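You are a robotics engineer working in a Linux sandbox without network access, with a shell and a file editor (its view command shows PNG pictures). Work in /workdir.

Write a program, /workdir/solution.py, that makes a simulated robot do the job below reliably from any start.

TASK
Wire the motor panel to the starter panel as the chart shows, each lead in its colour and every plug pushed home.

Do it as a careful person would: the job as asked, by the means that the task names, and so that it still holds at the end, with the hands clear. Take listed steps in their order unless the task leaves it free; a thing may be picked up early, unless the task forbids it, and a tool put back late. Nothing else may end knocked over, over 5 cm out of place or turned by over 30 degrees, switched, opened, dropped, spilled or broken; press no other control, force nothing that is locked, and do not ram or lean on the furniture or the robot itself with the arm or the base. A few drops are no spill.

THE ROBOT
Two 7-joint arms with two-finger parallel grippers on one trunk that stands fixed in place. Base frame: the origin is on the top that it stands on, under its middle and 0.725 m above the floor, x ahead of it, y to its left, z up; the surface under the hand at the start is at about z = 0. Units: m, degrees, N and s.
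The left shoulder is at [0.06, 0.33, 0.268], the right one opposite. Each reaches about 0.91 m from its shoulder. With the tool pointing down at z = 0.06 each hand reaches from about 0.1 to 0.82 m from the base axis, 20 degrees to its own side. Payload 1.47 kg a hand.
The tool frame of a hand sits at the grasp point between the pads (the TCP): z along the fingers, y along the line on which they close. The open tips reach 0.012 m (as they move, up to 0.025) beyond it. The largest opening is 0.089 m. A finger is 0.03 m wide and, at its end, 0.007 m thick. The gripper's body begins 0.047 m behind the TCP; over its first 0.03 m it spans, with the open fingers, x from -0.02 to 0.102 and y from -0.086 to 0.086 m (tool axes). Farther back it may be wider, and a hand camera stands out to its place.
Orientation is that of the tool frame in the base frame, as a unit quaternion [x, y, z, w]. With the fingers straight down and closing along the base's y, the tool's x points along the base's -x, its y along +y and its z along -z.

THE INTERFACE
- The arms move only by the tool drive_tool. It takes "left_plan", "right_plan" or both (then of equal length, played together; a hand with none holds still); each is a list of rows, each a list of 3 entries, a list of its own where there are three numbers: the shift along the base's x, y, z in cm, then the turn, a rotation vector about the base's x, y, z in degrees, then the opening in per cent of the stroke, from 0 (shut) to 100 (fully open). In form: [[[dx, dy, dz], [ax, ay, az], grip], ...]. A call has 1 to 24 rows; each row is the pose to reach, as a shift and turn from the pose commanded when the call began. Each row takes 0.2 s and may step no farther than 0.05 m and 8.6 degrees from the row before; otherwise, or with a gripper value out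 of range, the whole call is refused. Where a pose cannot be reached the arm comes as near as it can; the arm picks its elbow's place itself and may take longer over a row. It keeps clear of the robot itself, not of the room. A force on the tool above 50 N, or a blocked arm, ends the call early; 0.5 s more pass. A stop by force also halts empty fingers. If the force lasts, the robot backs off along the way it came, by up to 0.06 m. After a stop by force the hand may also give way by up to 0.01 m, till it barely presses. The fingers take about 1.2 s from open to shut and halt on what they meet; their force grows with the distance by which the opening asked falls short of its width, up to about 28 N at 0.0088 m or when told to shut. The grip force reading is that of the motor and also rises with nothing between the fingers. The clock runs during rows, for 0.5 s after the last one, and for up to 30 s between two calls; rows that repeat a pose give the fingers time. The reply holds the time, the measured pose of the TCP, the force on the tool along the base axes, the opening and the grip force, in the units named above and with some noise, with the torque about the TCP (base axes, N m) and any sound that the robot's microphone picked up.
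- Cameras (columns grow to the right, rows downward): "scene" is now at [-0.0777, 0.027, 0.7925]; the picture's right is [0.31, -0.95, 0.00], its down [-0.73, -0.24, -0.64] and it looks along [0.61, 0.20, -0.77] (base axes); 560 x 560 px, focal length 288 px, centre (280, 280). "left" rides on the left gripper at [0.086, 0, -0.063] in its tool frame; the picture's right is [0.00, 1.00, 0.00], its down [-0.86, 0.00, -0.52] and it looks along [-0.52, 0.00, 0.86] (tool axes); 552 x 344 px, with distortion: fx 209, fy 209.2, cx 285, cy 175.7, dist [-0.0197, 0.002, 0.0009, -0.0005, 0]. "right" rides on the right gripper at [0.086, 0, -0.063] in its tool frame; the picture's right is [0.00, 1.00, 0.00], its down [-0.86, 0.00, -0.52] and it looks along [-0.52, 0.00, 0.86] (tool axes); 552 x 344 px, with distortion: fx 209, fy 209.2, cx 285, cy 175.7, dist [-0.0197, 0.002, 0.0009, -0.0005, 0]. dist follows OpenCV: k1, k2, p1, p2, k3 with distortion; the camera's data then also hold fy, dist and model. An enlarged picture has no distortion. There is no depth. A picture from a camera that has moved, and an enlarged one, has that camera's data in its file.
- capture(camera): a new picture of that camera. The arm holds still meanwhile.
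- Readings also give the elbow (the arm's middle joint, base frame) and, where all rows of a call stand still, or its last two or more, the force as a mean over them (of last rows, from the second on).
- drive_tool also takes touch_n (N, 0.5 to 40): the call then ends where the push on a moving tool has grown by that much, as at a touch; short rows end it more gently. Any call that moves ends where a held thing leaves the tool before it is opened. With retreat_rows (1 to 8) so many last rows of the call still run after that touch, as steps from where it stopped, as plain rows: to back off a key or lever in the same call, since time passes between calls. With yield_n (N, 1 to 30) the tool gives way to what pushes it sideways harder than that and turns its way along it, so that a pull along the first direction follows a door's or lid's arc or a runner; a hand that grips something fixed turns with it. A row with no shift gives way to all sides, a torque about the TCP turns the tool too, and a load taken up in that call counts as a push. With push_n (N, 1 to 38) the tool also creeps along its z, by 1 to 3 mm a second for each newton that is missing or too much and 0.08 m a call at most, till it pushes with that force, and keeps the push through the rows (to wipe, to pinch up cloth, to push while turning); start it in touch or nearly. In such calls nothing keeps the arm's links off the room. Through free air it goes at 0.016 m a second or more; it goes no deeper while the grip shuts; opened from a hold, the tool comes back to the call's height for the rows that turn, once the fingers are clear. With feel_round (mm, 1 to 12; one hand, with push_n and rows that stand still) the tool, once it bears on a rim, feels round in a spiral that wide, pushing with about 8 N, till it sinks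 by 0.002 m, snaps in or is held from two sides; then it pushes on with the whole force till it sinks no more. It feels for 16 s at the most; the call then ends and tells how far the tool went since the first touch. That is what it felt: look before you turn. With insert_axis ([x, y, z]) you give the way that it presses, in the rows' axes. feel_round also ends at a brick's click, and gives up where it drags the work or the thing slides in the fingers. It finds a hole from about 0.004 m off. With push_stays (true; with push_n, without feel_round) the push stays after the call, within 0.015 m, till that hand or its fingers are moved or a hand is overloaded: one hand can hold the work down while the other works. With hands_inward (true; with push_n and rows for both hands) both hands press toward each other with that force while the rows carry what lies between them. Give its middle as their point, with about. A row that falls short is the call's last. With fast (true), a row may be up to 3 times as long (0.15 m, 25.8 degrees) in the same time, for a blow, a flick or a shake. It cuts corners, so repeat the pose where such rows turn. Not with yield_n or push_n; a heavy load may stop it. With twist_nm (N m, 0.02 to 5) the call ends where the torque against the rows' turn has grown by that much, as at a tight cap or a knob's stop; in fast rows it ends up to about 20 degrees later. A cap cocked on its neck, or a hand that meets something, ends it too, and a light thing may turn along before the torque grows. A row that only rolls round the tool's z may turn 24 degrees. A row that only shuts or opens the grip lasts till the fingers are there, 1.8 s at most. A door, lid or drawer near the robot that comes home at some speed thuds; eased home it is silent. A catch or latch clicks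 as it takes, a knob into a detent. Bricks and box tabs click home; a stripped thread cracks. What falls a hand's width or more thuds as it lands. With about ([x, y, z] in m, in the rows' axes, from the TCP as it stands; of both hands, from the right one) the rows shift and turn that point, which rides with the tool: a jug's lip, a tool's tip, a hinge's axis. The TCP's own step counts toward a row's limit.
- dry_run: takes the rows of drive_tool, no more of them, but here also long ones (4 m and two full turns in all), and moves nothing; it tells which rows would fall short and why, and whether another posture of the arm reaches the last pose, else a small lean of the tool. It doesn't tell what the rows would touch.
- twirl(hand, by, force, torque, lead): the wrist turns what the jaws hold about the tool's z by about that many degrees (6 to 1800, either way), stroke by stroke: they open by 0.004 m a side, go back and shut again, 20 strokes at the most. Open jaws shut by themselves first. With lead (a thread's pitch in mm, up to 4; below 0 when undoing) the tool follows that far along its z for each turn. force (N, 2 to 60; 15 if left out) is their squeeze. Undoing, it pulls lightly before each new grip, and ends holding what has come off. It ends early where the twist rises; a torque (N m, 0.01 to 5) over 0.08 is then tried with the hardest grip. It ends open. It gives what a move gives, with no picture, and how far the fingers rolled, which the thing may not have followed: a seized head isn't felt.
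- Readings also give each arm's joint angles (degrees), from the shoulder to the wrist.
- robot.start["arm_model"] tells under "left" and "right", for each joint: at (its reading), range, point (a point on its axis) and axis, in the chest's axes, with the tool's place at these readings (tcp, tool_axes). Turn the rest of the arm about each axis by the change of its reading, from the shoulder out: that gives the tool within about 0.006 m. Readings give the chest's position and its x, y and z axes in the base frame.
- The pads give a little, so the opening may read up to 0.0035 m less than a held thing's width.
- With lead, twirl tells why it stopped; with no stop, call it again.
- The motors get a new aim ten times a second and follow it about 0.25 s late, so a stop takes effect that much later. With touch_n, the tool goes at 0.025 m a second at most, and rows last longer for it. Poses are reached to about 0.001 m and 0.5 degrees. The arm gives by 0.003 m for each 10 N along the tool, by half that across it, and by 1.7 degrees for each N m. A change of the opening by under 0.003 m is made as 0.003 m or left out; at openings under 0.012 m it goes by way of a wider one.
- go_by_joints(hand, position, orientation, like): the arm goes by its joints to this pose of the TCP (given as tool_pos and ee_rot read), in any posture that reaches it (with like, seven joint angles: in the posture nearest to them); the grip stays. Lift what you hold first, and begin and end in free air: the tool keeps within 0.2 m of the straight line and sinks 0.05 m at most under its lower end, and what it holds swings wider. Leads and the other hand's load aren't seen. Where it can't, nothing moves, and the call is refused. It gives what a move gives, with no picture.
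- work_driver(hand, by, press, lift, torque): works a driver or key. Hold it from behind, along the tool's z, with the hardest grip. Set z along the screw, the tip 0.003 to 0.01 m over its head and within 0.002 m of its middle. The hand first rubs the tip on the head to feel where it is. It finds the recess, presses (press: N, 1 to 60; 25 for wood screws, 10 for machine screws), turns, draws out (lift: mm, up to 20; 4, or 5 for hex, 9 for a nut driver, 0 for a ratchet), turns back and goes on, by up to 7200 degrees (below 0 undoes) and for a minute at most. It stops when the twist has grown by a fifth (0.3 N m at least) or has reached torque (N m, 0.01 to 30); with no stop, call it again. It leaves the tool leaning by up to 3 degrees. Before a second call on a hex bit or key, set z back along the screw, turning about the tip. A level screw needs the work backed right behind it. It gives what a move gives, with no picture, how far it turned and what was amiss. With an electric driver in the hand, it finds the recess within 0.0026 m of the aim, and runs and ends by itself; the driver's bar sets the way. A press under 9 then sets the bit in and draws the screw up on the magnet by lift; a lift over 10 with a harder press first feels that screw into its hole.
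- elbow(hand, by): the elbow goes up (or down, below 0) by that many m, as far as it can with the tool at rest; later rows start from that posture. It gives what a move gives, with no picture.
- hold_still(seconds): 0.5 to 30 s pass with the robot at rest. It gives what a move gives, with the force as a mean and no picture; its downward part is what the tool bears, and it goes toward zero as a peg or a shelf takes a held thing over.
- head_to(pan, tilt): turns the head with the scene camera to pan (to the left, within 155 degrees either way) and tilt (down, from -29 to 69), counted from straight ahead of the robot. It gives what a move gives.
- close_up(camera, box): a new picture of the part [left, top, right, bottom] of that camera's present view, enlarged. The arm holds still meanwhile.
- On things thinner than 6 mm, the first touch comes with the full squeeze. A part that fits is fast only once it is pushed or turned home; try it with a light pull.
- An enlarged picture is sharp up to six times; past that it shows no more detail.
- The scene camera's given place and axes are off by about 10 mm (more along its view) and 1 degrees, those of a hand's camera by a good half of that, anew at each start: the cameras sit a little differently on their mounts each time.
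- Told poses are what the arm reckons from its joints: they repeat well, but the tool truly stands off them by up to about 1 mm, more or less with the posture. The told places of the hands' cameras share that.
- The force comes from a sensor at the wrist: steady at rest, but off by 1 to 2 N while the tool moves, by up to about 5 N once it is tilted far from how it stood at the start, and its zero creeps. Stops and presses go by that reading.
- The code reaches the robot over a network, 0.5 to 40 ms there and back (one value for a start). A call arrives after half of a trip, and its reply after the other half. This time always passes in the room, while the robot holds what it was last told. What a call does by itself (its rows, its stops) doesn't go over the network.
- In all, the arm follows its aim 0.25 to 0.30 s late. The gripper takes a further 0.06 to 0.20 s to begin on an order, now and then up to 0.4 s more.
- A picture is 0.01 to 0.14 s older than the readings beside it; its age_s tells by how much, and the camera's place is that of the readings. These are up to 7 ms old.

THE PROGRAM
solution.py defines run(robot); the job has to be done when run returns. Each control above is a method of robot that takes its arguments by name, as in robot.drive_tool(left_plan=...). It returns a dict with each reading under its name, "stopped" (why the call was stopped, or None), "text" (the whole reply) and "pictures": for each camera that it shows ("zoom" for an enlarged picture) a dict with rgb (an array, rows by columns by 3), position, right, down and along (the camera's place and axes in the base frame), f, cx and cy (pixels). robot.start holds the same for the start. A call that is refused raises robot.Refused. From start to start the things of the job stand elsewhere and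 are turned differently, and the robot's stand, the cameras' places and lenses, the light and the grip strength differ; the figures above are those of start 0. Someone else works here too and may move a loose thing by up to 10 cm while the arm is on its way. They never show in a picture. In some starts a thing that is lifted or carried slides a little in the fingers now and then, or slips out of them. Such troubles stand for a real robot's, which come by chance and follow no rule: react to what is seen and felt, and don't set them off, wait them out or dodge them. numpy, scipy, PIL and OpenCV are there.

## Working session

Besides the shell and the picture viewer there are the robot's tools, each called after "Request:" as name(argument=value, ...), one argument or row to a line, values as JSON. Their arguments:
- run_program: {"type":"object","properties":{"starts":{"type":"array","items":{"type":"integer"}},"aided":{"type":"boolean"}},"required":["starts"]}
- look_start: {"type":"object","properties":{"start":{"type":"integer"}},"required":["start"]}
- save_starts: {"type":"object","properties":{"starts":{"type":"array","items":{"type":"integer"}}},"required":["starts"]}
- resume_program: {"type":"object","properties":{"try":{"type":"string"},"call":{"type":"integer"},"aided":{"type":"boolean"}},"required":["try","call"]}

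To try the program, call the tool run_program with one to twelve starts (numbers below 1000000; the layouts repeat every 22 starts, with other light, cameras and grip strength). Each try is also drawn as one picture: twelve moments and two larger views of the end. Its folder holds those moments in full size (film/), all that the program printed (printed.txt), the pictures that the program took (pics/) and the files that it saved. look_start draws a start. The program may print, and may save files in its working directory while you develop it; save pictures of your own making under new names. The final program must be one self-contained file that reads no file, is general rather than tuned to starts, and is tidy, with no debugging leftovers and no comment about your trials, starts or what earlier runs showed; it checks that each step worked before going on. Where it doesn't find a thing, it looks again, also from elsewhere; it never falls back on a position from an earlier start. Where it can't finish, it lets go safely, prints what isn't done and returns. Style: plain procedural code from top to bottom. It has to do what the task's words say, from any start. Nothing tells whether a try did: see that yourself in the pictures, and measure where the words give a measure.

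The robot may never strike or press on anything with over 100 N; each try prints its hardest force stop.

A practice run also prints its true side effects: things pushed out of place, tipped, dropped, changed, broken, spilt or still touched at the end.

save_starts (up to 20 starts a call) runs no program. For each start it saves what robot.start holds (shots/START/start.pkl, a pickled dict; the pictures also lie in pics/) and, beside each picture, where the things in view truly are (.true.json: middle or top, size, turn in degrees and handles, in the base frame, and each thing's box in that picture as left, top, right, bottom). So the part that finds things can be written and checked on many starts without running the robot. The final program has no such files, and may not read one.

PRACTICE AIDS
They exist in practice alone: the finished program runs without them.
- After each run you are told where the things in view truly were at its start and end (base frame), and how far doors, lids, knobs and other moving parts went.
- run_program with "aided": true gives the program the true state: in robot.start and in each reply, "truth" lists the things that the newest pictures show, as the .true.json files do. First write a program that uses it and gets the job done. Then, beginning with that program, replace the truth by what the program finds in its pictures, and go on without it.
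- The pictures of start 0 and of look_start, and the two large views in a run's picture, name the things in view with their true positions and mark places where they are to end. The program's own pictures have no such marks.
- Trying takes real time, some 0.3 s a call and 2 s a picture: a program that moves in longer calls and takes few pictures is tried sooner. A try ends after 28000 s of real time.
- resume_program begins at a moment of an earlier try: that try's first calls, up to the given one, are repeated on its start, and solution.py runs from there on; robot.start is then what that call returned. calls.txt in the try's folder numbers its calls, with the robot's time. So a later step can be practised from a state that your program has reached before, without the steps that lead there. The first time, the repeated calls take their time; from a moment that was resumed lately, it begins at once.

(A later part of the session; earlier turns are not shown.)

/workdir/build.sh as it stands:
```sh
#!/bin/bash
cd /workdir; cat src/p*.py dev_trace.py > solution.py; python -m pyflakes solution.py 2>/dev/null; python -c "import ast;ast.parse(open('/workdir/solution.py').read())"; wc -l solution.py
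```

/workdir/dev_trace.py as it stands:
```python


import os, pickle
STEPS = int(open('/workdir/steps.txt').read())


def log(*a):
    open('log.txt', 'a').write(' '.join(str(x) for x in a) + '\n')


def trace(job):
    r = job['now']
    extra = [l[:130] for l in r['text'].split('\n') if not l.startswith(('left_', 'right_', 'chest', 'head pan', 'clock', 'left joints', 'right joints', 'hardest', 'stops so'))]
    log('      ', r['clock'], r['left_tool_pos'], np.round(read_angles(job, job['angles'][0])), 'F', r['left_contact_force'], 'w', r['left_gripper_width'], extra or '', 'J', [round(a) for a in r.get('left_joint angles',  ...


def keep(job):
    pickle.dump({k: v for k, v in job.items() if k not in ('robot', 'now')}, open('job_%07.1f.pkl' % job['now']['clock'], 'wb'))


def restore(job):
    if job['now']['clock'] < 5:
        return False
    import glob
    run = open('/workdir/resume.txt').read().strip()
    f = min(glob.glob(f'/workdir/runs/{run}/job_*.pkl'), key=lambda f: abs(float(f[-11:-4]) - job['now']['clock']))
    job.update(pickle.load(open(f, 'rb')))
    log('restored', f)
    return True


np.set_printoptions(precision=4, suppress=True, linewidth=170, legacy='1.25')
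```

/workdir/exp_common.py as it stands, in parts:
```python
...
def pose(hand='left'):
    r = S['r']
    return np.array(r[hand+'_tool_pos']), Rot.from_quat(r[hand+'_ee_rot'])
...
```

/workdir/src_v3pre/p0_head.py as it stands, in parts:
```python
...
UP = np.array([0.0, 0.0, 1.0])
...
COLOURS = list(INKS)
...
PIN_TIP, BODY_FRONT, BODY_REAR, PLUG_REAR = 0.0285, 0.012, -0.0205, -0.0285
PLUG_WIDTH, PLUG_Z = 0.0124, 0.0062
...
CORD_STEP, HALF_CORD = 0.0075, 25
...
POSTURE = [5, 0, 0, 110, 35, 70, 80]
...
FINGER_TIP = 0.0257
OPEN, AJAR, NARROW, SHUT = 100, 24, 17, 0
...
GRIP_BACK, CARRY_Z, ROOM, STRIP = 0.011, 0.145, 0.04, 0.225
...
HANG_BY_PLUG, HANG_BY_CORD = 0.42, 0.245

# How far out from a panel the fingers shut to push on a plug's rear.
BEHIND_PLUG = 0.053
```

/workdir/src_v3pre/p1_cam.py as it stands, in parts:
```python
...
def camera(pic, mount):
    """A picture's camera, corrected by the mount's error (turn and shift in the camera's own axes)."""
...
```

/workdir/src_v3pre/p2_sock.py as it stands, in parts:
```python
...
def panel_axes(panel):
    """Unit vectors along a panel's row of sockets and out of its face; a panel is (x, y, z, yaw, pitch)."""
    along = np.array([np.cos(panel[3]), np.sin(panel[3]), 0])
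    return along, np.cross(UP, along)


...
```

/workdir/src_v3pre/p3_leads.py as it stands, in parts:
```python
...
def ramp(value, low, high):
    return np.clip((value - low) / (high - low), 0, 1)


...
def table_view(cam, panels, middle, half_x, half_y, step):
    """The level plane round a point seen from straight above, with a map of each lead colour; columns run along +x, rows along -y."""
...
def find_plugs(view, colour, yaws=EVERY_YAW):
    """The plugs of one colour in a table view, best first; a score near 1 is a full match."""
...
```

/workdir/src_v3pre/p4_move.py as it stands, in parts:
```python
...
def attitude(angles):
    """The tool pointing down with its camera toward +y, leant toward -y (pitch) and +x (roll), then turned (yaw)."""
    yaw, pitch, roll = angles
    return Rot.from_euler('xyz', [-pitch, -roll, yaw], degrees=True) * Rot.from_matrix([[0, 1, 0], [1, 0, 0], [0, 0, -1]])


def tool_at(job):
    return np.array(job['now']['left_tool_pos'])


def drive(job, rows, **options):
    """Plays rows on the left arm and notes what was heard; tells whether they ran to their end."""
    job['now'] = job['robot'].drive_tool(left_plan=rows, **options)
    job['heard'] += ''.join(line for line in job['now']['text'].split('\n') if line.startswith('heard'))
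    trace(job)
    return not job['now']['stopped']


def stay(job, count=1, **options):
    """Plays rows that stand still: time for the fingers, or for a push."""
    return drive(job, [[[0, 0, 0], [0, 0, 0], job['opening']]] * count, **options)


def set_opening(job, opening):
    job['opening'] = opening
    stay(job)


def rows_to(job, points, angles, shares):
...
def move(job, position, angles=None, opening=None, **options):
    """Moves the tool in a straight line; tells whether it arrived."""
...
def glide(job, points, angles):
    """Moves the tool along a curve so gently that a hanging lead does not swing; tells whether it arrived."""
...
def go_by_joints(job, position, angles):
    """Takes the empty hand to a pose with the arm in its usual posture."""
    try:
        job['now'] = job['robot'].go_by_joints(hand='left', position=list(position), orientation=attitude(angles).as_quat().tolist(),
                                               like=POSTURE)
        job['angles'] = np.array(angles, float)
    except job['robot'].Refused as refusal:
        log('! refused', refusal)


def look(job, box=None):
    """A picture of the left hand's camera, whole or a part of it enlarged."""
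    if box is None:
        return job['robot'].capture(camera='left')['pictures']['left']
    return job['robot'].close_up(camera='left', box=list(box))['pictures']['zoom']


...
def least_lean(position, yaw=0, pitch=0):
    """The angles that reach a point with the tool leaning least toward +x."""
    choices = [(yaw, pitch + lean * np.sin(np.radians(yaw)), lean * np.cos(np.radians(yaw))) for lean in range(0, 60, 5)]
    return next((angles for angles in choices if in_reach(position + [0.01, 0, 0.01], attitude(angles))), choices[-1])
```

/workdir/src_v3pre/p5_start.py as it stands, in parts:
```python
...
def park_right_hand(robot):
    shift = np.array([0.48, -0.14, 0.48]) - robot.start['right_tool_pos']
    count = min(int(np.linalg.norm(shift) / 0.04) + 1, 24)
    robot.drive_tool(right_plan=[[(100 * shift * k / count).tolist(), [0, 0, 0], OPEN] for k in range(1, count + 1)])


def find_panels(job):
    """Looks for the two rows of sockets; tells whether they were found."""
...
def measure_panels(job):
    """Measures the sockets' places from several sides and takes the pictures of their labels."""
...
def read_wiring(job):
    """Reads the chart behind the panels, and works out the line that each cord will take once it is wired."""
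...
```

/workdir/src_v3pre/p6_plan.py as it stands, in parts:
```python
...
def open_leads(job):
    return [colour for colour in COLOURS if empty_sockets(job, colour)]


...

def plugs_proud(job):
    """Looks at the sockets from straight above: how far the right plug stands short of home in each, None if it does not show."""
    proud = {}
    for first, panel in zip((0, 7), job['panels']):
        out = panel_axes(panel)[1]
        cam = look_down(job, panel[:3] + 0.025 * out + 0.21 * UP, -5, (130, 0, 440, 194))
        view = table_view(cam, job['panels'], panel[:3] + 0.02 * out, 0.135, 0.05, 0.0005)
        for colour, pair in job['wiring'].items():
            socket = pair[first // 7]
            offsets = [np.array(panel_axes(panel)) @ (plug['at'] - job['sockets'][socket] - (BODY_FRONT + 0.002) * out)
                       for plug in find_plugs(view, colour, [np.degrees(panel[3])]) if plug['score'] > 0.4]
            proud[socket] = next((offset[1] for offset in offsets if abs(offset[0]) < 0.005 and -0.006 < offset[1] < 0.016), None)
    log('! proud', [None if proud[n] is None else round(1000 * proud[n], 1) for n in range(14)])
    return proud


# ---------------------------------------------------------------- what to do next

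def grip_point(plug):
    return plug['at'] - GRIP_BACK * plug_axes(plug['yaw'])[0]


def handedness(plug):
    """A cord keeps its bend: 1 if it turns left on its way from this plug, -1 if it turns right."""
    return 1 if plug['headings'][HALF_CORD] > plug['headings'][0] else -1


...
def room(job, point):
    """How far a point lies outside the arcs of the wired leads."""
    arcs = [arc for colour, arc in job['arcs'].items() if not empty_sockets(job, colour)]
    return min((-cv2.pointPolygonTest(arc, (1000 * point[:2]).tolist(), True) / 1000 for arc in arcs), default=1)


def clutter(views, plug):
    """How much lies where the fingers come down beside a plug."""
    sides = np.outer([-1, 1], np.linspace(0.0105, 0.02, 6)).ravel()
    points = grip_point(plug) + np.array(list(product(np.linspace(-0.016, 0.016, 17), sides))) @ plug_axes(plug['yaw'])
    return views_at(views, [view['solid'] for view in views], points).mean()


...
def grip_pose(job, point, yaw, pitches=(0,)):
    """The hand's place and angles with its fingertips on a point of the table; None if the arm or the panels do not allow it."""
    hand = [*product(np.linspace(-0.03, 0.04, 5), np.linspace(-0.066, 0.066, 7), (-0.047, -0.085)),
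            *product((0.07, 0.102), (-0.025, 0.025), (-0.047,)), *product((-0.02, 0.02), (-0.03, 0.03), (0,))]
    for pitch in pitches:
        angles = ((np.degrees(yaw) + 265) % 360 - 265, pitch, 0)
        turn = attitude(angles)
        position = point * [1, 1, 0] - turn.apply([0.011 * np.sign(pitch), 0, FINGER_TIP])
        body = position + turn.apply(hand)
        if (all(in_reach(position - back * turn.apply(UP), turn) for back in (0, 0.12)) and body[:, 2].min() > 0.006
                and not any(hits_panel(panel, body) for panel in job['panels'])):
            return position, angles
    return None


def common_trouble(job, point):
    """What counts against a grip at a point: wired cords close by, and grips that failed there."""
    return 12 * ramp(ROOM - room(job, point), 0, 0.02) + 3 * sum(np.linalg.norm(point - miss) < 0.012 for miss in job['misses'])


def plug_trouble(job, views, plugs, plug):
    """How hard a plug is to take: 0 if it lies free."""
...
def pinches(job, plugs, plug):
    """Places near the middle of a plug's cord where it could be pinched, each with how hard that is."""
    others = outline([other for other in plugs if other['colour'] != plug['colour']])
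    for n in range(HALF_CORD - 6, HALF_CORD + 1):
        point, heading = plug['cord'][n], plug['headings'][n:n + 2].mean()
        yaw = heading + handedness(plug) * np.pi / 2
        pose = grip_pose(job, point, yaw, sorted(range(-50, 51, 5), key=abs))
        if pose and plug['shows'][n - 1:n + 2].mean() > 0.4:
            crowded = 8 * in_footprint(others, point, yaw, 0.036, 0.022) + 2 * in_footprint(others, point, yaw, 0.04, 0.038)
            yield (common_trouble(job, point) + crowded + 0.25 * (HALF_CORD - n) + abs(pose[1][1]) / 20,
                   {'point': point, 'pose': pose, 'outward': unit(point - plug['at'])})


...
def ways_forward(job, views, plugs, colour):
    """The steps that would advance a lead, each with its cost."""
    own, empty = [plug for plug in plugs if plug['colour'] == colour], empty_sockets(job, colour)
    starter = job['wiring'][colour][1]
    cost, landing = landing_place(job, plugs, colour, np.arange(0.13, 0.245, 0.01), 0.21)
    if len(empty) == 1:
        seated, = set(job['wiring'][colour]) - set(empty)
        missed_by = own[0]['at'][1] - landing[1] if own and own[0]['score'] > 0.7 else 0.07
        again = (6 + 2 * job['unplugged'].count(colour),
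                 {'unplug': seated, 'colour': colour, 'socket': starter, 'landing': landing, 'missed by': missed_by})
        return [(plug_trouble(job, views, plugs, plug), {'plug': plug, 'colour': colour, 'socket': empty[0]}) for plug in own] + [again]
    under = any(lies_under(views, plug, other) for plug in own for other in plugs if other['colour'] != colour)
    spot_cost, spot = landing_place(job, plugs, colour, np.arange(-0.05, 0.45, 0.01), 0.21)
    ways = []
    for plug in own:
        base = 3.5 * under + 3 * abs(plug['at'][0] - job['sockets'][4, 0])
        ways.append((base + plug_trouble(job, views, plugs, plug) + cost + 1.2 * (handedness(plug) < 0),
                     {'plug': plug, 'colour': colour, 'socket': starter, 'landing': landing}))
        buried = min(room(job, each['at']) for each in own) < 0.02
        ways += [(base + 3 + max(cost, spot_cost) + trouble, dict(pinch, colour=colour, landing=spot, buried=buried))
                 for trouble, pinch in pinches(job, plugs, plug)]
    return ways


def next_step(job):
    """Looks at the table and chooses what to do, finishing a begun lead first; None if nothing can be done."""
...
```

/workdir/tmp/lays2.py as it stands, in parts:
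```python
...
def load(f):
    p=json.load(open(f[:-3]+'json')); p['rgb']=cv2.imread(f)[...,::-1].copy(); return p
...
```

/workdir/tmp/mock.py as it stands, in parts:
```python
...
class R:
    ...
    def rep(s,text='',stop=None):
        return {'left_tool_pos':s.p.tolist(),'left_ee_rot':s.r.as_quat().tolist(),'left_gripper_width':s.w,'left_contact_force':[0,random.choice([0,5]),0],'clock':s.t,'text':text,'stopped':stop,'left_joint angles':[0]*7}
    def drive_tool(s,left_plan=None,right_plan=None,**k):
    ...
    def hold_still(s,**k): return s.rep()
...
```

Request:
resume_program(
  try="019_start14",
  call=42,
)

```text
start 14: the program ran to its end; ended at 98 s after 13 calls; force stops 0; side effects: sd brown a is still touched; picture: runs/022_start14/film.png
truly, at the start (base frame, m): brown test lead middle [0.489, 0.268, 0.003]; brown plug middle [0.523, 0.15, 0.006], turned -177.0 degrees; brown plug middle [0.467, 0.147, 0.006], turned -177.0 degrees; black test lead middle [0.779, 0.289, 0.003]; black plug middle [0.812, 0.171, 0.006], turned -177.0 degrees; black plug middle [0.756, 0.168, 0.006], turned -177.0 degrees; grey test lead middle [0.305, 0.251, 0.003]; grey plug middle [0.323, 0.128, 0.006], turned 175.0 degrees; grey plug middle [0.267, 0.135, 0.006], turned 175.0 degrees; red test lead middle [0.676, 0.284, 0.003]; red plug middle [0.714, 0.166, 0.006], turned -176.0 degrees; red plug middle [0.658, 0.162, 0.006], turned -176.0 degrees; yellow test lead middle [0.189, 0.301, 0.003]; yellow plug middle [0.213, 0.181, 0.006], turned 178.0 degrees; yellow plug middle [0.157, 0.183, 0.006], turned 178.0 degrees; blue test lead middle [0.59, 0.301, 0.003]
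truly, at the end (base frame, m): brown test lead middle [0.72, 0.291, 0.007]; brown plug middle [0.734, 0.088, 0.049], turned -180.0 degrees; black test lead middle [0.779, 0.289, 0.003]; black plug middle [0.812, 0.171, 0.006], turned -177.0 degrees; black plug middle [0.756, 0.168, 0.006], turned -177.0 degrees; grey test lead middle [0.305, 0.251, 0.003]; grey plug middle [0.323, 0.128, 0.006], turned 175.0 degrees; grey plug middle [0.267, 0.135, 0.006], turned 175.0 degrees; red test lead middle [0.676, 0.284, 0.003]; red plug middle [0.714, 0.166, 0.006], turned -176.0 degrees; red plug middle [0.658, 0.162, 0.006], turned -176.0 degrees; yellow test lead middle [0.189, 0.301, 0.003]; yellow plug middle [0.213, 0.181, 0.006], turned 178.0 degrees; yellow plug middle [0.157, 0.183, 0.006], turned 178.0 degrees; blue test lead middle [0.59, 0.301, 0.003]; blue plug middle [0.625, 0.183, 0.006], turned -176.0 degrees
{'the left tool went since the first touch': [-0.0002, -0.0104, 0.0016]}
{'right_torque', 'head pan, tilt', 'clock', 'left_gripper_force', 'the left tool went since the first touch', 'stopped in row 3 (left hand)', 'right_mean force', 'left_torque', 'right_gripper_width', 'right_gripper_force', 'chest position', 'left_ee_rot', 'chest axes', 'right_joint angles', 'left_tool_pos', 'left_contact_force', 'arm_model', 'right_ee_rot', 'right_elbow', 'left_elbow', 'taken', 'right_tool_pos', 'right_contact_force', 'left_mean force', 'left_joint angles', 'left_gripper_width', "left joints allow a turn about the tool's z of"}
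start        82.9 [735.3 105.   71.7] [ 0.2 -2.6 -1.5] F [-0.1, 0.1, 0.6] T [0.0, -0.03, 0.0] 0.0125  stopped in row 3 (left hand): it sank and bears again, or is
level        83.7 [734.8 106.   70.7] [-0.  -0.5  0.3] F [1.4, -1.3, 0.0] T [0.25, -0.07, 0.03] 0.0125  
10           85.3 [735.  105.8  71. ] [ 0. -1. -0.] F [-5.0, 11.8, 2.8] T [0.21, 0.07, -0.17] 0.0125  
16           86.8 [734.3 105.5  71. ] [ 0.6 -1.6  0.3] F [-0.6, 16.4, 0.7] T [0.37, -0.06, -0.01] 0.0125  
20           88.4 [734.2 104.3  71.3] [ 0.8 -1.8  0.3] F [0.8, 18.8, 0.5] T [0.44, -0.07, 0.04] 0.0125  
23           90.0 [734.5 100.2  71.5] [ 0.6 -2.2  0.3] F [-2.2, 23.4, 2.0] T [0.54, 0.05, -0.12] 0.0125 heard: snap 
{'heard': 'snap'}
yield        91.6 [734.6 100.2  71.5] [ 0.6 -2.2  0.3] F [-2.2, 23.5, 2.1] T [0.53, 0.03, -0.13] 0.0125 heard: snap 
ease         92.5 [733.9 100.4  71.4] [ 1.  -1.5  0.7] F [10.0, 8.7, -4.3] T [0.44, -0.26, 0.25] 0.0125 heard: snap 
ease         93.5 [734.3 100.6  71.1] [ 0.5 -1.   0.5] F [4.4, 6.3, -0.6] T [0.29, -0.12, 0.09] 0.0125 heard: snap 
ease         94.5 [734.3 100.8  70.9] [ 0.3 -0.7  0.4] F [2.6, 4.0, -0.3] T [0.24, -0.1, 0.06] 0.0125 heard: snap 
ease         95.5 [734.4 100.9  70.8] [ 0.2 -0.6  0.3] F [1.8, 2.8, -0.1] T [0.21, -0.07, 0.04] 0.0125 heard: snap 
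ease         96.5 [734.4 101.   70.7] [ 0.2 -0.4  0.4] F [3.6, 0.0, -0.6] T [0.17, -0.11, 0.09] 0.0125 heard: snap 
{'the left tool went since the first touch', 'stopped in row 3 (left hand)', 'arm_model', "left joints allow a turn about the tool's z of"}
```

```bash
cd /workdir; python - <<'E'
import re
def sub(f,a,b,c=1):
    s=open(f).read(); assert a in s,(f,a); open(f,'w').write(s.replace(a,b,c))
# head
sub('src/p0_head.py','''# How far out from a panel the fingers shut to push on a plug's rear.
BEHIND_PLUG = 0.053
''','''# How far out from a panel the fingers hold a plug: with its pin just clear, half in and home, and by its neck.
BEFORE_SOCKET, HALF_HOME, HOME, BY_NECK = 0.0455, 0.03, 0.025, 0.059

# The steps of a push, and about how far the arm gives for each newton.
PUSHES, GIVE = (10, 16, 20, 23, 26, 29), 0.00035

# How many steps of work are tried before giving up.
MOST_STEPS = 70
''')
f='src/p4_move.py'
sub(f,'''def drive(job, rows, **options):
    """Plays rows on the left arm and notes what was heard; tells whether they ran to their end."""
    job['now'] = job['robot'].drive_tool(left_plan=rows, **options)
    job['heard'] += ''.join(line for line in job['now']['text'].split('\\n') if line.startswith('heard'))
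    trace(job)
    return not job['now']['stopped']


def stay(job, count=1, **options):
    """Plays rows that stand still: time for the fingers, or for a push."""
    return drive(job, [[[0, 0, 0], [0, 0, 0], job['opening']]] * count, **options)


def set_opening(job, opening):
    job['opening'] = opening
    stay(job)
''','''def force_on_tool(job):
    return np.array(job['now']['left_contact_force'])


def note(job, reply):
    """Keeps a call's readings and the sounds that came with them."""
    job['now'] = reply
    job['sounds'] |= {sound for sound in ('snap', 'pop') if sound in str(reply.get('heard'))}
    trace(job)


def heard(job, sound):
    """Whether a sound has come since it was last asked about."""
    came = sound in job['sounds']
    job['sounds'].discard(sound)
    return came


def drive(job, rows, **options):
    """Plays rows on the left arm; tells whether they ran to their end."""
    note(job, job['robot'].drive_tool(left_plan=rows, **options))
    return not job['now']['stopped']


def nudge(job, shift, count, **options):
    """Shifts the commanded pose a little and holds it for so many rows."""
    return drive(job, [[(100 * np.array(shift)).tolist(), [0, 0, 0], job['opening']]] * count, **options)


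def set_opening(job, opening):
    job['opening'] = opening
    nudge(job, (0, 0, 0), 1)
''')
sub(f,'''        job['now'] = job['robot'].go_by_joints(hand='left', position=list(position), orientation=attitude(angles).as_quat().tolist(),
                                               like=POSTURE)
''','''        note(job, job['robot'].go_by_joints(hand='left', position=list(position), orientation=attitude(angles).as_quat().tolist(),
                                            like=POSTURE))
''')
s=open(f).read()
s+='''

def reach_to(job, position, yaw):
    """Moves the tool to a point, as upright as the arm allows; tells whether it arrived."""
    return move(job, position, least_lean(position, yaw))
'''
open(f,'w').write(s)
f='src/p6_plan.py'
s=open(f).read(); a=s.index('def plugs_proud'); b=s.index('# ---------------------------------------------------------------- what to do next')
open(f,'w').write(s[:a]+s[b:])
sub(f,'''            *product((0.07, 0.102), (-0.025, 0.025), (-0.047,)), *product((-0.02, 0.02), (-0.03, 0.03), (0,))]''',
'''            *product((0.07, 0.102), (-0.025, 0.025), (-0.047,)), *product((-0.02, 0.02), (-0.03, 0.03), (0,)),
            *((0.056 * np.cos(turn), 0.056 * np.sin(turn), -0.079) for turn in np.radians(range(0, 360, 10)))]''')
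sub(f,'''    for n in range(HALF_CORD - 6, HALF_CORD + 1):''','''    for n in range(HALF_CORD - 4, HALF_CORD + 4):''')
sub(f,'''            yield (common_trouble(job, point) + crowded + 0.25 * (HALF_CORD - n) + abs(pose[1][1]) / 20,
''','''            bend = np.degrees(abs(plug['headings'][n + 4] - plug['headings'][n - 3]))
            off_middle = 0.2 * abs(n - HALF_CORD) + 8 * ramp(-bend, -100, -20)
            yield (common_trouble(job, point) + crowded + off_middle + abs(pose[1][1]) / 20,
''')
sub(f,'''own[0]['score'] > 0.7 else 0.07''','''own[0]['score'] > 0.7 else 0.05''')
sub(f,'''        ways.append((base + plug_trouble(job, views, plugs, plug) + cost + 1.2 * (handedness(plug) < 0),''','''        ways.append((base + plug_trouble(job, views, plugs, plug) + cost,''')
E
cat > src/p7_work.py <<'E'


# ---------------------------------------------------------------- handling leads

def holds_plug(job):
    return 0.0105 < job['now']['left_gripper_width'] < 0.0138


def holds_anything(job):
    return job['opening'] == SHUT and job['now']['left_gripper_width'] > 0.0012


def let_go(job):
    """Opens the fingers a little and draws the hand up."""
    set_opening(job, AJAR)
    move(job, tool_at(job) - 0.025 * attitude(job['angles']).apply(UP), touch_n=8)
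    reach_to(job, np.r_[tool_at(job)[:2], max(CARRY_Z, tool_at(job)[2])], job['angles'][0])


def come_down(job, position, angles):
    """Brings the hand down along its fingers to a pose, or till it touches; tells whether it got near."""
    axis = attitude(angles).apply(UP)
    guarded = 0.07 if room(job, position) < ROOM else 0.024
    if move(job, position - 0.072 * axis, angles) and (guarded > 0.05 or move(job, position - guarded * axis)):
        move(job, position, touch_n=4)
    return np.linalg.norm(tool_at(job) - position) < 0.008


def take_plug(job, plug):
    """Looks closely at a plug and grips it; tells whether it is held. Notes how deep in the fingers it sits."""
    position, angles = grip_pose(job, grip_point(plug), plug['yaw'])
    if not move(job, position + attitude(angles).apply([-0.02, 0, FINGER_TIP - CARRY_Z]), angles, AJAR):
        return False
    view = table_view(camera(look(job, (170, 48, 400, 192)), job['mount']), job['panels'], plug['at'], 0.065, 0.065, 0.0006)
    near = [seen for seen in find_plugs(view, plug['colour'], np.degrees(plug['yaw']) + np.arange(-20, 21, 10))
            if np.linalg.norm(seen['at'] - plug['at']) < 0.015]
    log('   near', [(p['at'][:2].round(4), round(np.degrees(p['yaw'])), round(p['score'], 2), round(clutter([view], p), 2)) for p in near])
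    if not near or near[0]['score'] < 0.62:
        return False
    angles = np.add(angles, [np.degrees(np.arcsin(np.sin(near[0]['yaw'] - plug['yaw']))), 0, 0])
    for height in (0.005, 0.007) if clutter([view], near[0]) > 0.03 else (0.0018, 0.006):
        position = np.r_[grip_point(near[0])[:2], FINGER_TIP + height]
        if not (come_down(job, position, angles) if job['opening'] == AJAR else move(job, position, opening=AJAR)):
            break
        set_opening(job, SHUT)
        if holds_plug(job):
            job['depth'] = tool_at(job)[2] - PLUG_Z
            return True
        set_opening(job, AJAR + 1)
    let_go(job)
    return False


def take_cord(job, pinch):
    """Pinches a cord that lies on the table or hangs just over its edge; tells whether it is held."""
    position, angles = pinch['pose']
    axis = attitude(angles).apply(UP)
    if move(job, position - 0.14 * axis, angles, NARROW) and come_down(job, position - 0.001 * UP, angles):
        if not job['now']['stopped']:
            move(job, position - 0.012 * UP, touch_n=3)
        set_opening(job, SHUT)
        if holds_anything(job) and job['now']['left_gripper_width'] < 0.006:
            return True
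    let_go(job)
    return False


def lift_lead(job, hang, yaw, over):
    """Lifts the held lead till it hangs free, carries it over a point of the table and lets it stop swinging."""
    (x, y, _), first_yaw = tool_at(job), job['angles'][0]
    taut = np.array([x, y, hang - 0.12])
    clear = np.array([min(x, job['sockets'][13, 0]), min(y, over[1]), hang + 0.075])
    there = np.r_[over[:2], clear[2]]
    if not (reach_to(job, np.r_[x, y, max(0.11, tool_at(job)[2])], first_yaw) and reach_to(job, taut, first_yaw)
            and glide(job, [taut + 0.1 * UP, clear], least_lean(clear, first_yaw)) and holds_anything(job)
            and glide(job, [there], least_lean(there, yaw)) and holds_anything(job)):
        return False
    look(job, (165, 0, 405, 150))
    note(job, job['robot'].hold_still(seconds=16))
    look(job, (165, 0, 405, 150))
    return holds_anything(job)


def put_down(job, place, yaw):
    """Sets what is held down on the table at this place and lets go."""
    if holds_anything(job):
        reach_to(job, np.r_[tool_at(job)[:2], max(CARRY_Z, tool_at(job)[2])], job['angles'][0])
        reach_to(job, np.r_[place[:2], CARRY_Z], yaw)
        come_down(job, np.r_[place[:2], FINGER_TIP + 0.007], job['angles'])
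    let_go(job)


def fetch(job, step):
    """Draws a lead out by the middle of its cord and lays it in the free strip, where its plugs can be taken."""
    job['misses'].append(step['point'])
    if not take_cord(job, step):
        return
    move(job, np.r_[tool_at(job)[:2], max(tool_at(job)[2], FINGER_TIP) + 0.012])
    if step['buried']:
        pull = np.clip((step['landing'][1] + 0.12 - tool_at(job)[1]) / max(step['outward'][1], 0.1), 0, 0.11)
        reach_to(job, tool_at(job) + pull * step['outward'], job['angles'][0])
    over = step['landing'] * [1, 1, 0] - [0, 0.015, 0]
    end = over + [0.215, 0, 0.036]
    if lift_lead(job, HANG_BY_CORD, -180, over):
        glide(job, [over + 0.21 * UP, end + [-0.07, 0, 0.164], end + 0.084 * UP, end + 0.014 * UP], least_lean(end + 0.064 * UP, -180))
        move(job, end, touch_n=4)
        let_go(job)
    else:
        put_down(job, end, job['angles'][0])


# ---------------------------------------------------------------- plugging in

def way_out(job, socket):
    return panel_axes(job['panels'][socket // 7])[1]


def socket_pose(job, socket, out):
    """The hand's place and angles that hold a plug in line with a socket, the fingers so far out from the panel."""
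    return job['sockets'][socket] + out * way_out(job, socket) + job['depth'] * UP, (np.degrees(job['panels'][socket // 7][3]), 0, 0)


def grip_at_socket(job, socket, out):
    """Shuts the fingers so far in front of a socket, coming from above unless they are at it; tells whether they hold anything."""
    job['depth'] = FINGER_TIP + 0.0018 - PLUG_Z
    position, angles = socket_pose(job, socket, out)
    if job['opening'] == SHUT:
        set_opening(job, AJAR)
        move(job, position, angles, touch_n=8)
    elif not (move(job, np.r_[position[:2], CARRY_Z], angles, AJAR) and come_down(job, position, angles)):
        return False
    set_opening(job, SHUT)
    return holds_anything(job)


def find_hole(job, socket):
    """Feels for a socket's hole with the held plug's pin, and sets the hand straight again; tells whether the pin is in."""
    out = way_out(job, socket)
    before, angles = socket_pose(job, socket, BEFORE_SOCKET)
    for width in (4, 9):
        if not (move(job, before, angles, touch_n=8) and holds_plug(job)):
            break
        look(job, (205, 215, 365, 315))
        nudge(job, (0, 0, 0), 3, push_n=12, insert_axis=(-out).tolist(), feel_round=width)
        if 'snap' in job['sounds']:
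            return True
        if 'sank' in str(job['now']['stopped']) and -out @ job['now'].get('the left tool went since the first touch', out) > 0.0053:
            pin = np.array([-GRIP_BACK - BODY_FRONT - 0.008, 0, job['depth']])
            move(job, tool_at(job) + Rot.from_quat(job['now']['left_ee_rot']).apply(pin) - attitude(angles).apply(pin), angles)
            return True
        log('! no hole')
        move(job, tool_at(job) + 0.025 * out, angles)
    return False


def push(job, socket):
    """Pushes along a socket's axis, harder step by step, then eases off; tells whether the plug has snapped home.

    The arm bends aside under a push, which would jam the pin, so each step shifts the hand to take off the side load."""
    out, slant, aside = way_out(job, socket), np.zeros(3), np.zeros(3)
    for force in PUSHES:
        aside += GIVE * force * slant
        if 'snap' in job['sounds'] or not nudge(job, GIVE * force * slant, 5, push_n=force, insert_axis=(-out).tolist()):
            aside -= GIVE * force * slant
            break
        slant = (force_on_tool(job) - (force_on_tool(job) @ out) * out) / force
    nudge(job, 1.5 * GIVE * force_on_tool(job) - aside, 2)
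    for _ in range(3):
        if np.linalg.norm(force_on_tool(job)) > 3:
            nudge(job, GIVE * force_on_tool(job), 2)
    return heard(job, 'snap')


def pull_out(job, socket, out):
    """Grips the plug in a socket and draws it out; tells whether it is held."""
    if grip_at_socket(job, socket, out) and holds_plug(job):
        move(job, tool_at(job) + 0.03 * way_out(job, socket))
    if heard(job, 'pop') or holds_plug(job) or job['opening'] == SHUT and not holds_anything(job) and out == HALF_HOME:
        job['seated'].discard(socket)
    return holds_plug(job)


def insert(job, socket):
    """Puts the held plug into a socket and lets go once it has snapped home; tells whether it has."""
    heard(job, 'snap')
    above, angles = socket_pose(job, socket, BEFORE_SOCKET + 0.006)
    move(job, above + 0.02 * UP, angles)
    for _ in range(2):
        if not find_hole(job, socket):
            break
        if push(job, socket) or (log('! by neck') or grip_at_socket(job, socket, BY_NECK) and push(job, socket)):
            job['seated'].add(socket)
            let_go(job)
            return True
        log('! pull out')
        if not pull_out(job, socket, HALF_HOME):
            break
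    return False


def wire(job, step):
    """Takes a plug, from the table or out of a socket, and plugs it in; a first plug's lead is laid out on the way."""
    socket, colour = step['socket'], step['colour']
    if 'unplug' in step:
        job['unplugged'].append(colour)
        job['hangs'][colour][1] += np.clip(0.6 * step['missed by'], -0.03, 0.03)
        if not pull_out(job, step['unplug'], HOME):
            check_socket(job, step['unplug'])
            return
        move(job, tool_at(job) + [0, 0.05, 0.08])
    elif take_plug(job, step['plug']):
        job['hangs'][colour][0] = -0.02 * handedness(step['plug'])
    else:
        job['misses'].append(grip_point(step['plug']))
        return
    front, angles = socket_pose(job, socket, BEFORE_SOCKET + 0.016)
    front[2] = CARRY_Z
    if 'landing' in step:
        job['misses'].append(step['landing'])
        over = step['landing'] * [1, 1, 0] - job['hangs'][colour]
        bend = over + [0.22 + job['hangs'][colour][0], 0, 0.26]
        fallback = (step['landing'] + [0.22, -0.02, 0], 55)
        log('! lay', 15, handedness(step['plug']) if 'plug' in step else 0, job['hangs'][colour][:2].round(3))
        arrived = (lift_lead(job, HANG_BY_PLUG, 15, over) and glide(job, [over + 0.38 * UP, bend], least_lean(bend, 15))
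                   and move(job, front, angles))
    else:
        fallback = (grip_point(step['plug']), job['angles'][0])
        arrived = move(job, np.r_[tool_at(job)[:2], CARRY_Z]) and move(job, front, angles)
    if not (arrived and holds_plug(job) and insert(job, socket)):
        log('! not inserted')
        put_down(job, *fallback)


def check_socket(job, socket):
    """Feels whether a socket still has its plug, and pushes that plug home again."""
    log('! check', socket)
    if grip_at_socket(job, socket, HALF_HOME) and holds_plug(job):
        push(job, socket)
    elif job['opening'] == SHUT and not holds_anything(job):
        job['seated'].discard(socket)
    let_go(job)


def run(robot):
    job = {'robot': robot, 'now': robot.start, 'opening': OPEN, 'angles': np.zeros(3), 'mount': np.zeros(6), 'sounds': set(),
           'seated': set(), 'misses': [], 'unplugged': [], 'hangs': {colour: np.array([0, 0.07, 0]) for colour in COLOURS}}
    if not restore(job):
        park_right_hand(robot)
        if not (find_panels(job) and measure_panels(job) and read_wiring(job)):
            print('Nothing is wired: the panels or the chart could not be made out.')
            return
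    for _ in range(STEPS):
        keep(job)
        step = next_step(job) if open_leads(job) else None
        if step is None:
            break
        log('STEP', {k: (v['colour'], v['at'][:2].round(3), round(np.degrees(v['yaw']))) if k == 'plug' else v[1][:2] if k == 'pose' else v[:2].round(3) if isinstance(v, np.ndarray) else v for k, v in step.items() if k != 'outward' and (k != 'colour' or 'plug' not in step)})
        (wire if 'socket' in step else fetch)(job, step)
        if heard(job, 'pop'):
            for socket in sorted(job['seated']):
                check_socket(job, socket)
    keep(job)
    reach_to(job, np.r_[tool_at(job)[0], 0.2, 0.3], 0)
    print('Not wired: ' + ', '.join(open_leads(job)) + '.' if open_leads(job) else 'All seven leads are wired.')
    print('seated', len(job['seated']), job['now']['clock'])
E
python - <<'E'
def sub(f,a,b,c=1):
    s=open(f).read(); assert a in s,(f,a); open(f,'w').write(s.replace(a,b,c))
f='/workdir/src/p7_work.py'
sub(f,'''    for force in PUSHES:
        aside += GIVE * force * slant
        if 'snap' in job['sounds'] or not nudge(job, GIVE * force * slant, 5, push_n=force, insert_axis=(-out).tolist()):
            aside -= GIVE * force * slant
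            break
''','''    for force in PUSHES:
        if 'snap' in job['sounds'] or not nudge(job, GIVE * force * slant, 5, push_n=force, insert_axis=(-out).tolist()):
            break
        aside += GIVE * force * slant
''')
sub(f,'''    if heard(job, 'pop') or holds_plug(job) or job['opening'] == SHUT and not holds_anything(job) and out == HALF_HOME:''','''    if heard(job, 'pop') or holds_plug(job):''')
E
cat tmp/mock.py | head -70
```

```text
import lib, json, random, sys, os, time
from lib import *
os.chdir('/workdir/tmp')
g={}; exec(open('/workdir/solution.py').read(),g)
g['keep']=lambda job: None
s=int(sys.argv[2]) if len(sys.argv)>2 else 11
P=pics_of(f'015_start{s}'); m,p=cal_of(f'015_start{s}')
W={'brown': (6, 13), 'black': (5, 12), 'grey': (4, 11), 'red': (2, 10), 'yellow': (1, 9), 'blue': (3, 8), 'green': (0, 7)}
class R:
    class Refused(Exception): pass
    def __init__(s):
        s.p=np.array([.5,.2,.25]); s.r=attitude((0,0,0)); s.w=.08; s.t=0; s.start=s.rep(); s.start['right_tool_pos']=[.4,0,.3]
    def rep(s,text='',stop=None):
        return {'left_tool_pos':s.p.tolist(),'left_ee_rot':s.r.as_quat().tolist(),'left_gripper_width':s.w,'left_contact_force':[0,random.choice([0,5]),0],'clock':s.t,'text':text,'stopped':stop,'left_joint angles':[0]*7}
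    def drive_tool(s,left_plan=None,right_plan=None,**k):
        json.dumps([left_plan,right_plan,k])
        if left_plan is None: return s.rep()
        assert 1<=len(left_plan)<=24
        a,b=np.zeros(3),Rot.identity()
        for row in left_plan:
            r=Rot.from_rotvec(row[1],degrees=True)
            assert np.linalg.norm(row[0]-a)<=5 and np.degrees((r*b.inv()).magnitude())<=8.6
            a,b=np.array(row[0]),r
        s.p=s.p+a/100; s.r=b*s.r; s.t+=.2*len(left_plan)+.5
        s.w=row[2]*.00089 if row[2] else (s.w if s.w<.014 and random.random()>.01 else random.choice([.0124]*8+[0,.0135,.003,.003,.003]))
        if 'push_n' in k:
            s.p=s.p+[0,-random.choice([.005,.012,.012]),0]; s.r=Rot.from_rotvec([.04,0,0])*s.r
            return s.rep(random.choice(['heard: snap','']))
        return s.rep(random.choice(['']*200+['heard: pop']),stop='x' if random.random()<.02 else None)
    def go_by_joints(s,**k): json.dumps(k); return s.rep()
    def capture(s,**k): return {'pictures':{'left':P[0]}}
    def close_up(s,**k): json.dumps(k); return {'pictures':{'zoom':P[-1-(s.p[0]<.5)]}}
    def hold_still(s,**k): return s.rep()
def prep(job):
    job.update(mount=m,panels=p,wiring=W,angles=np.zeros(3)); job['sockets']=np.vstack([panel_sockets(x) for x in p]); job['arcs']={c:cord_arc(*job['sockets'][list(q)]) for c,q in W.items()}
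    return True
g['find_panels']=g['measure_panels']=g['read_wiring']=prep
osv=g['survey']; cache={}
def sv(job,colours,places,at_least):
    if 'a' not in cache: cache['a']=osv(job,COLOURS,[(.27,.166,.47),(.66,.166,.47)],2)
    return cache['a'][0],[q for q in cache['a'][1] if q['colour'] in colours]
g['survey']=sv
ofp=g['find_plugs']
g['STEPS']=30
for seed in range(int(sys.argv[1])):
    random.seed(seed); t=time.time(); g['run'](R()); print(time.time()-t)
```

```bash
cd /workdir; python - <<'E'
def sub(f,a,b,c=1):
    s=open(f).read(); assert a in s,(f,a); open(f,'w').write(s.replace(a,b,c))
f='/workdir/src/p7_work.py'
sub(f,'''    if grip_at_socket(job, socket, out) and holds_plug(job):
        move(job, tool_at(job) + 0.03 * way_out(job, socket))
    if heard(job, 'pop') or holds_plug(job):
''','''    if not (grip_at_socket(job, socket, out) and holds_plug(job)):
        let_go(job)
        return False
    move(job, tool_at(job) + 0.03 * way_out(job, socket))
    if heard(job, 'pop') or holds_plug(job):
''')
sub(f,'''    for height in (0.005, 0.007) if clutter([view], near[0]) > 0.03 else (0.0018, 0.006):
        position = np.r_[grip_point(near[0])[:2], FINGER_TIP + height]
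        if not (come_down(job, position, angles) if job['opening'] == AJAR else move(job, position, opening=AJAR)):
            break
        set_opening(job, SHUT)
        if holds_plug(job):
            job['depth'] = tool_at(job)[2] - PLUG_Z
            return True
        set_opening(job, AJAR + 1)
''','''    heights = (0.005, 0.007) if clutter([view], near[0]) > 0.03 else (0.0018, 0.006)
    for approach, height in zip((come_down, move), heights):
        if not approach(job, np.r_[grip_point(near[0])[:2], FINGER_TIP + height], angles):
            break
        set_opening(job, SHUT)
        if holds_plug(job):
            job['depth'] = tool_at(job)[2] - PLUG_Z
            return True
        set_opening(job, AJAR)
''')
f='/workdir/tmp/mock.py'
sub(f,"'text':text,","'text':text,'heard':text[7:],'the left tool went since the first touch':[0,random.choice([-.003,-.01,-.01]),0],")
sub(f,"return s.rep(random.choice(['heard: snap','']))","return s.rep(random.choice(['heard: snap']+['']*6),stop='it sank' if 'feel_round' in k else None)")
E
./build.sh; cd tmp; python mock.py 2 11; cat ../steps.txt
```

```text
1147 solution.py
Not wired: brown, black, grey, red, yellow, green.
seated 2 386.3999999999988
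20.899744987487793
Not wired: brown, black, grey, red, yellow, green.
seated 2 361.49999999999915
14.003711938858032
22
```

```bash
cd /workdir; echo 30 > steps.txt
```

```text
(no output)
```

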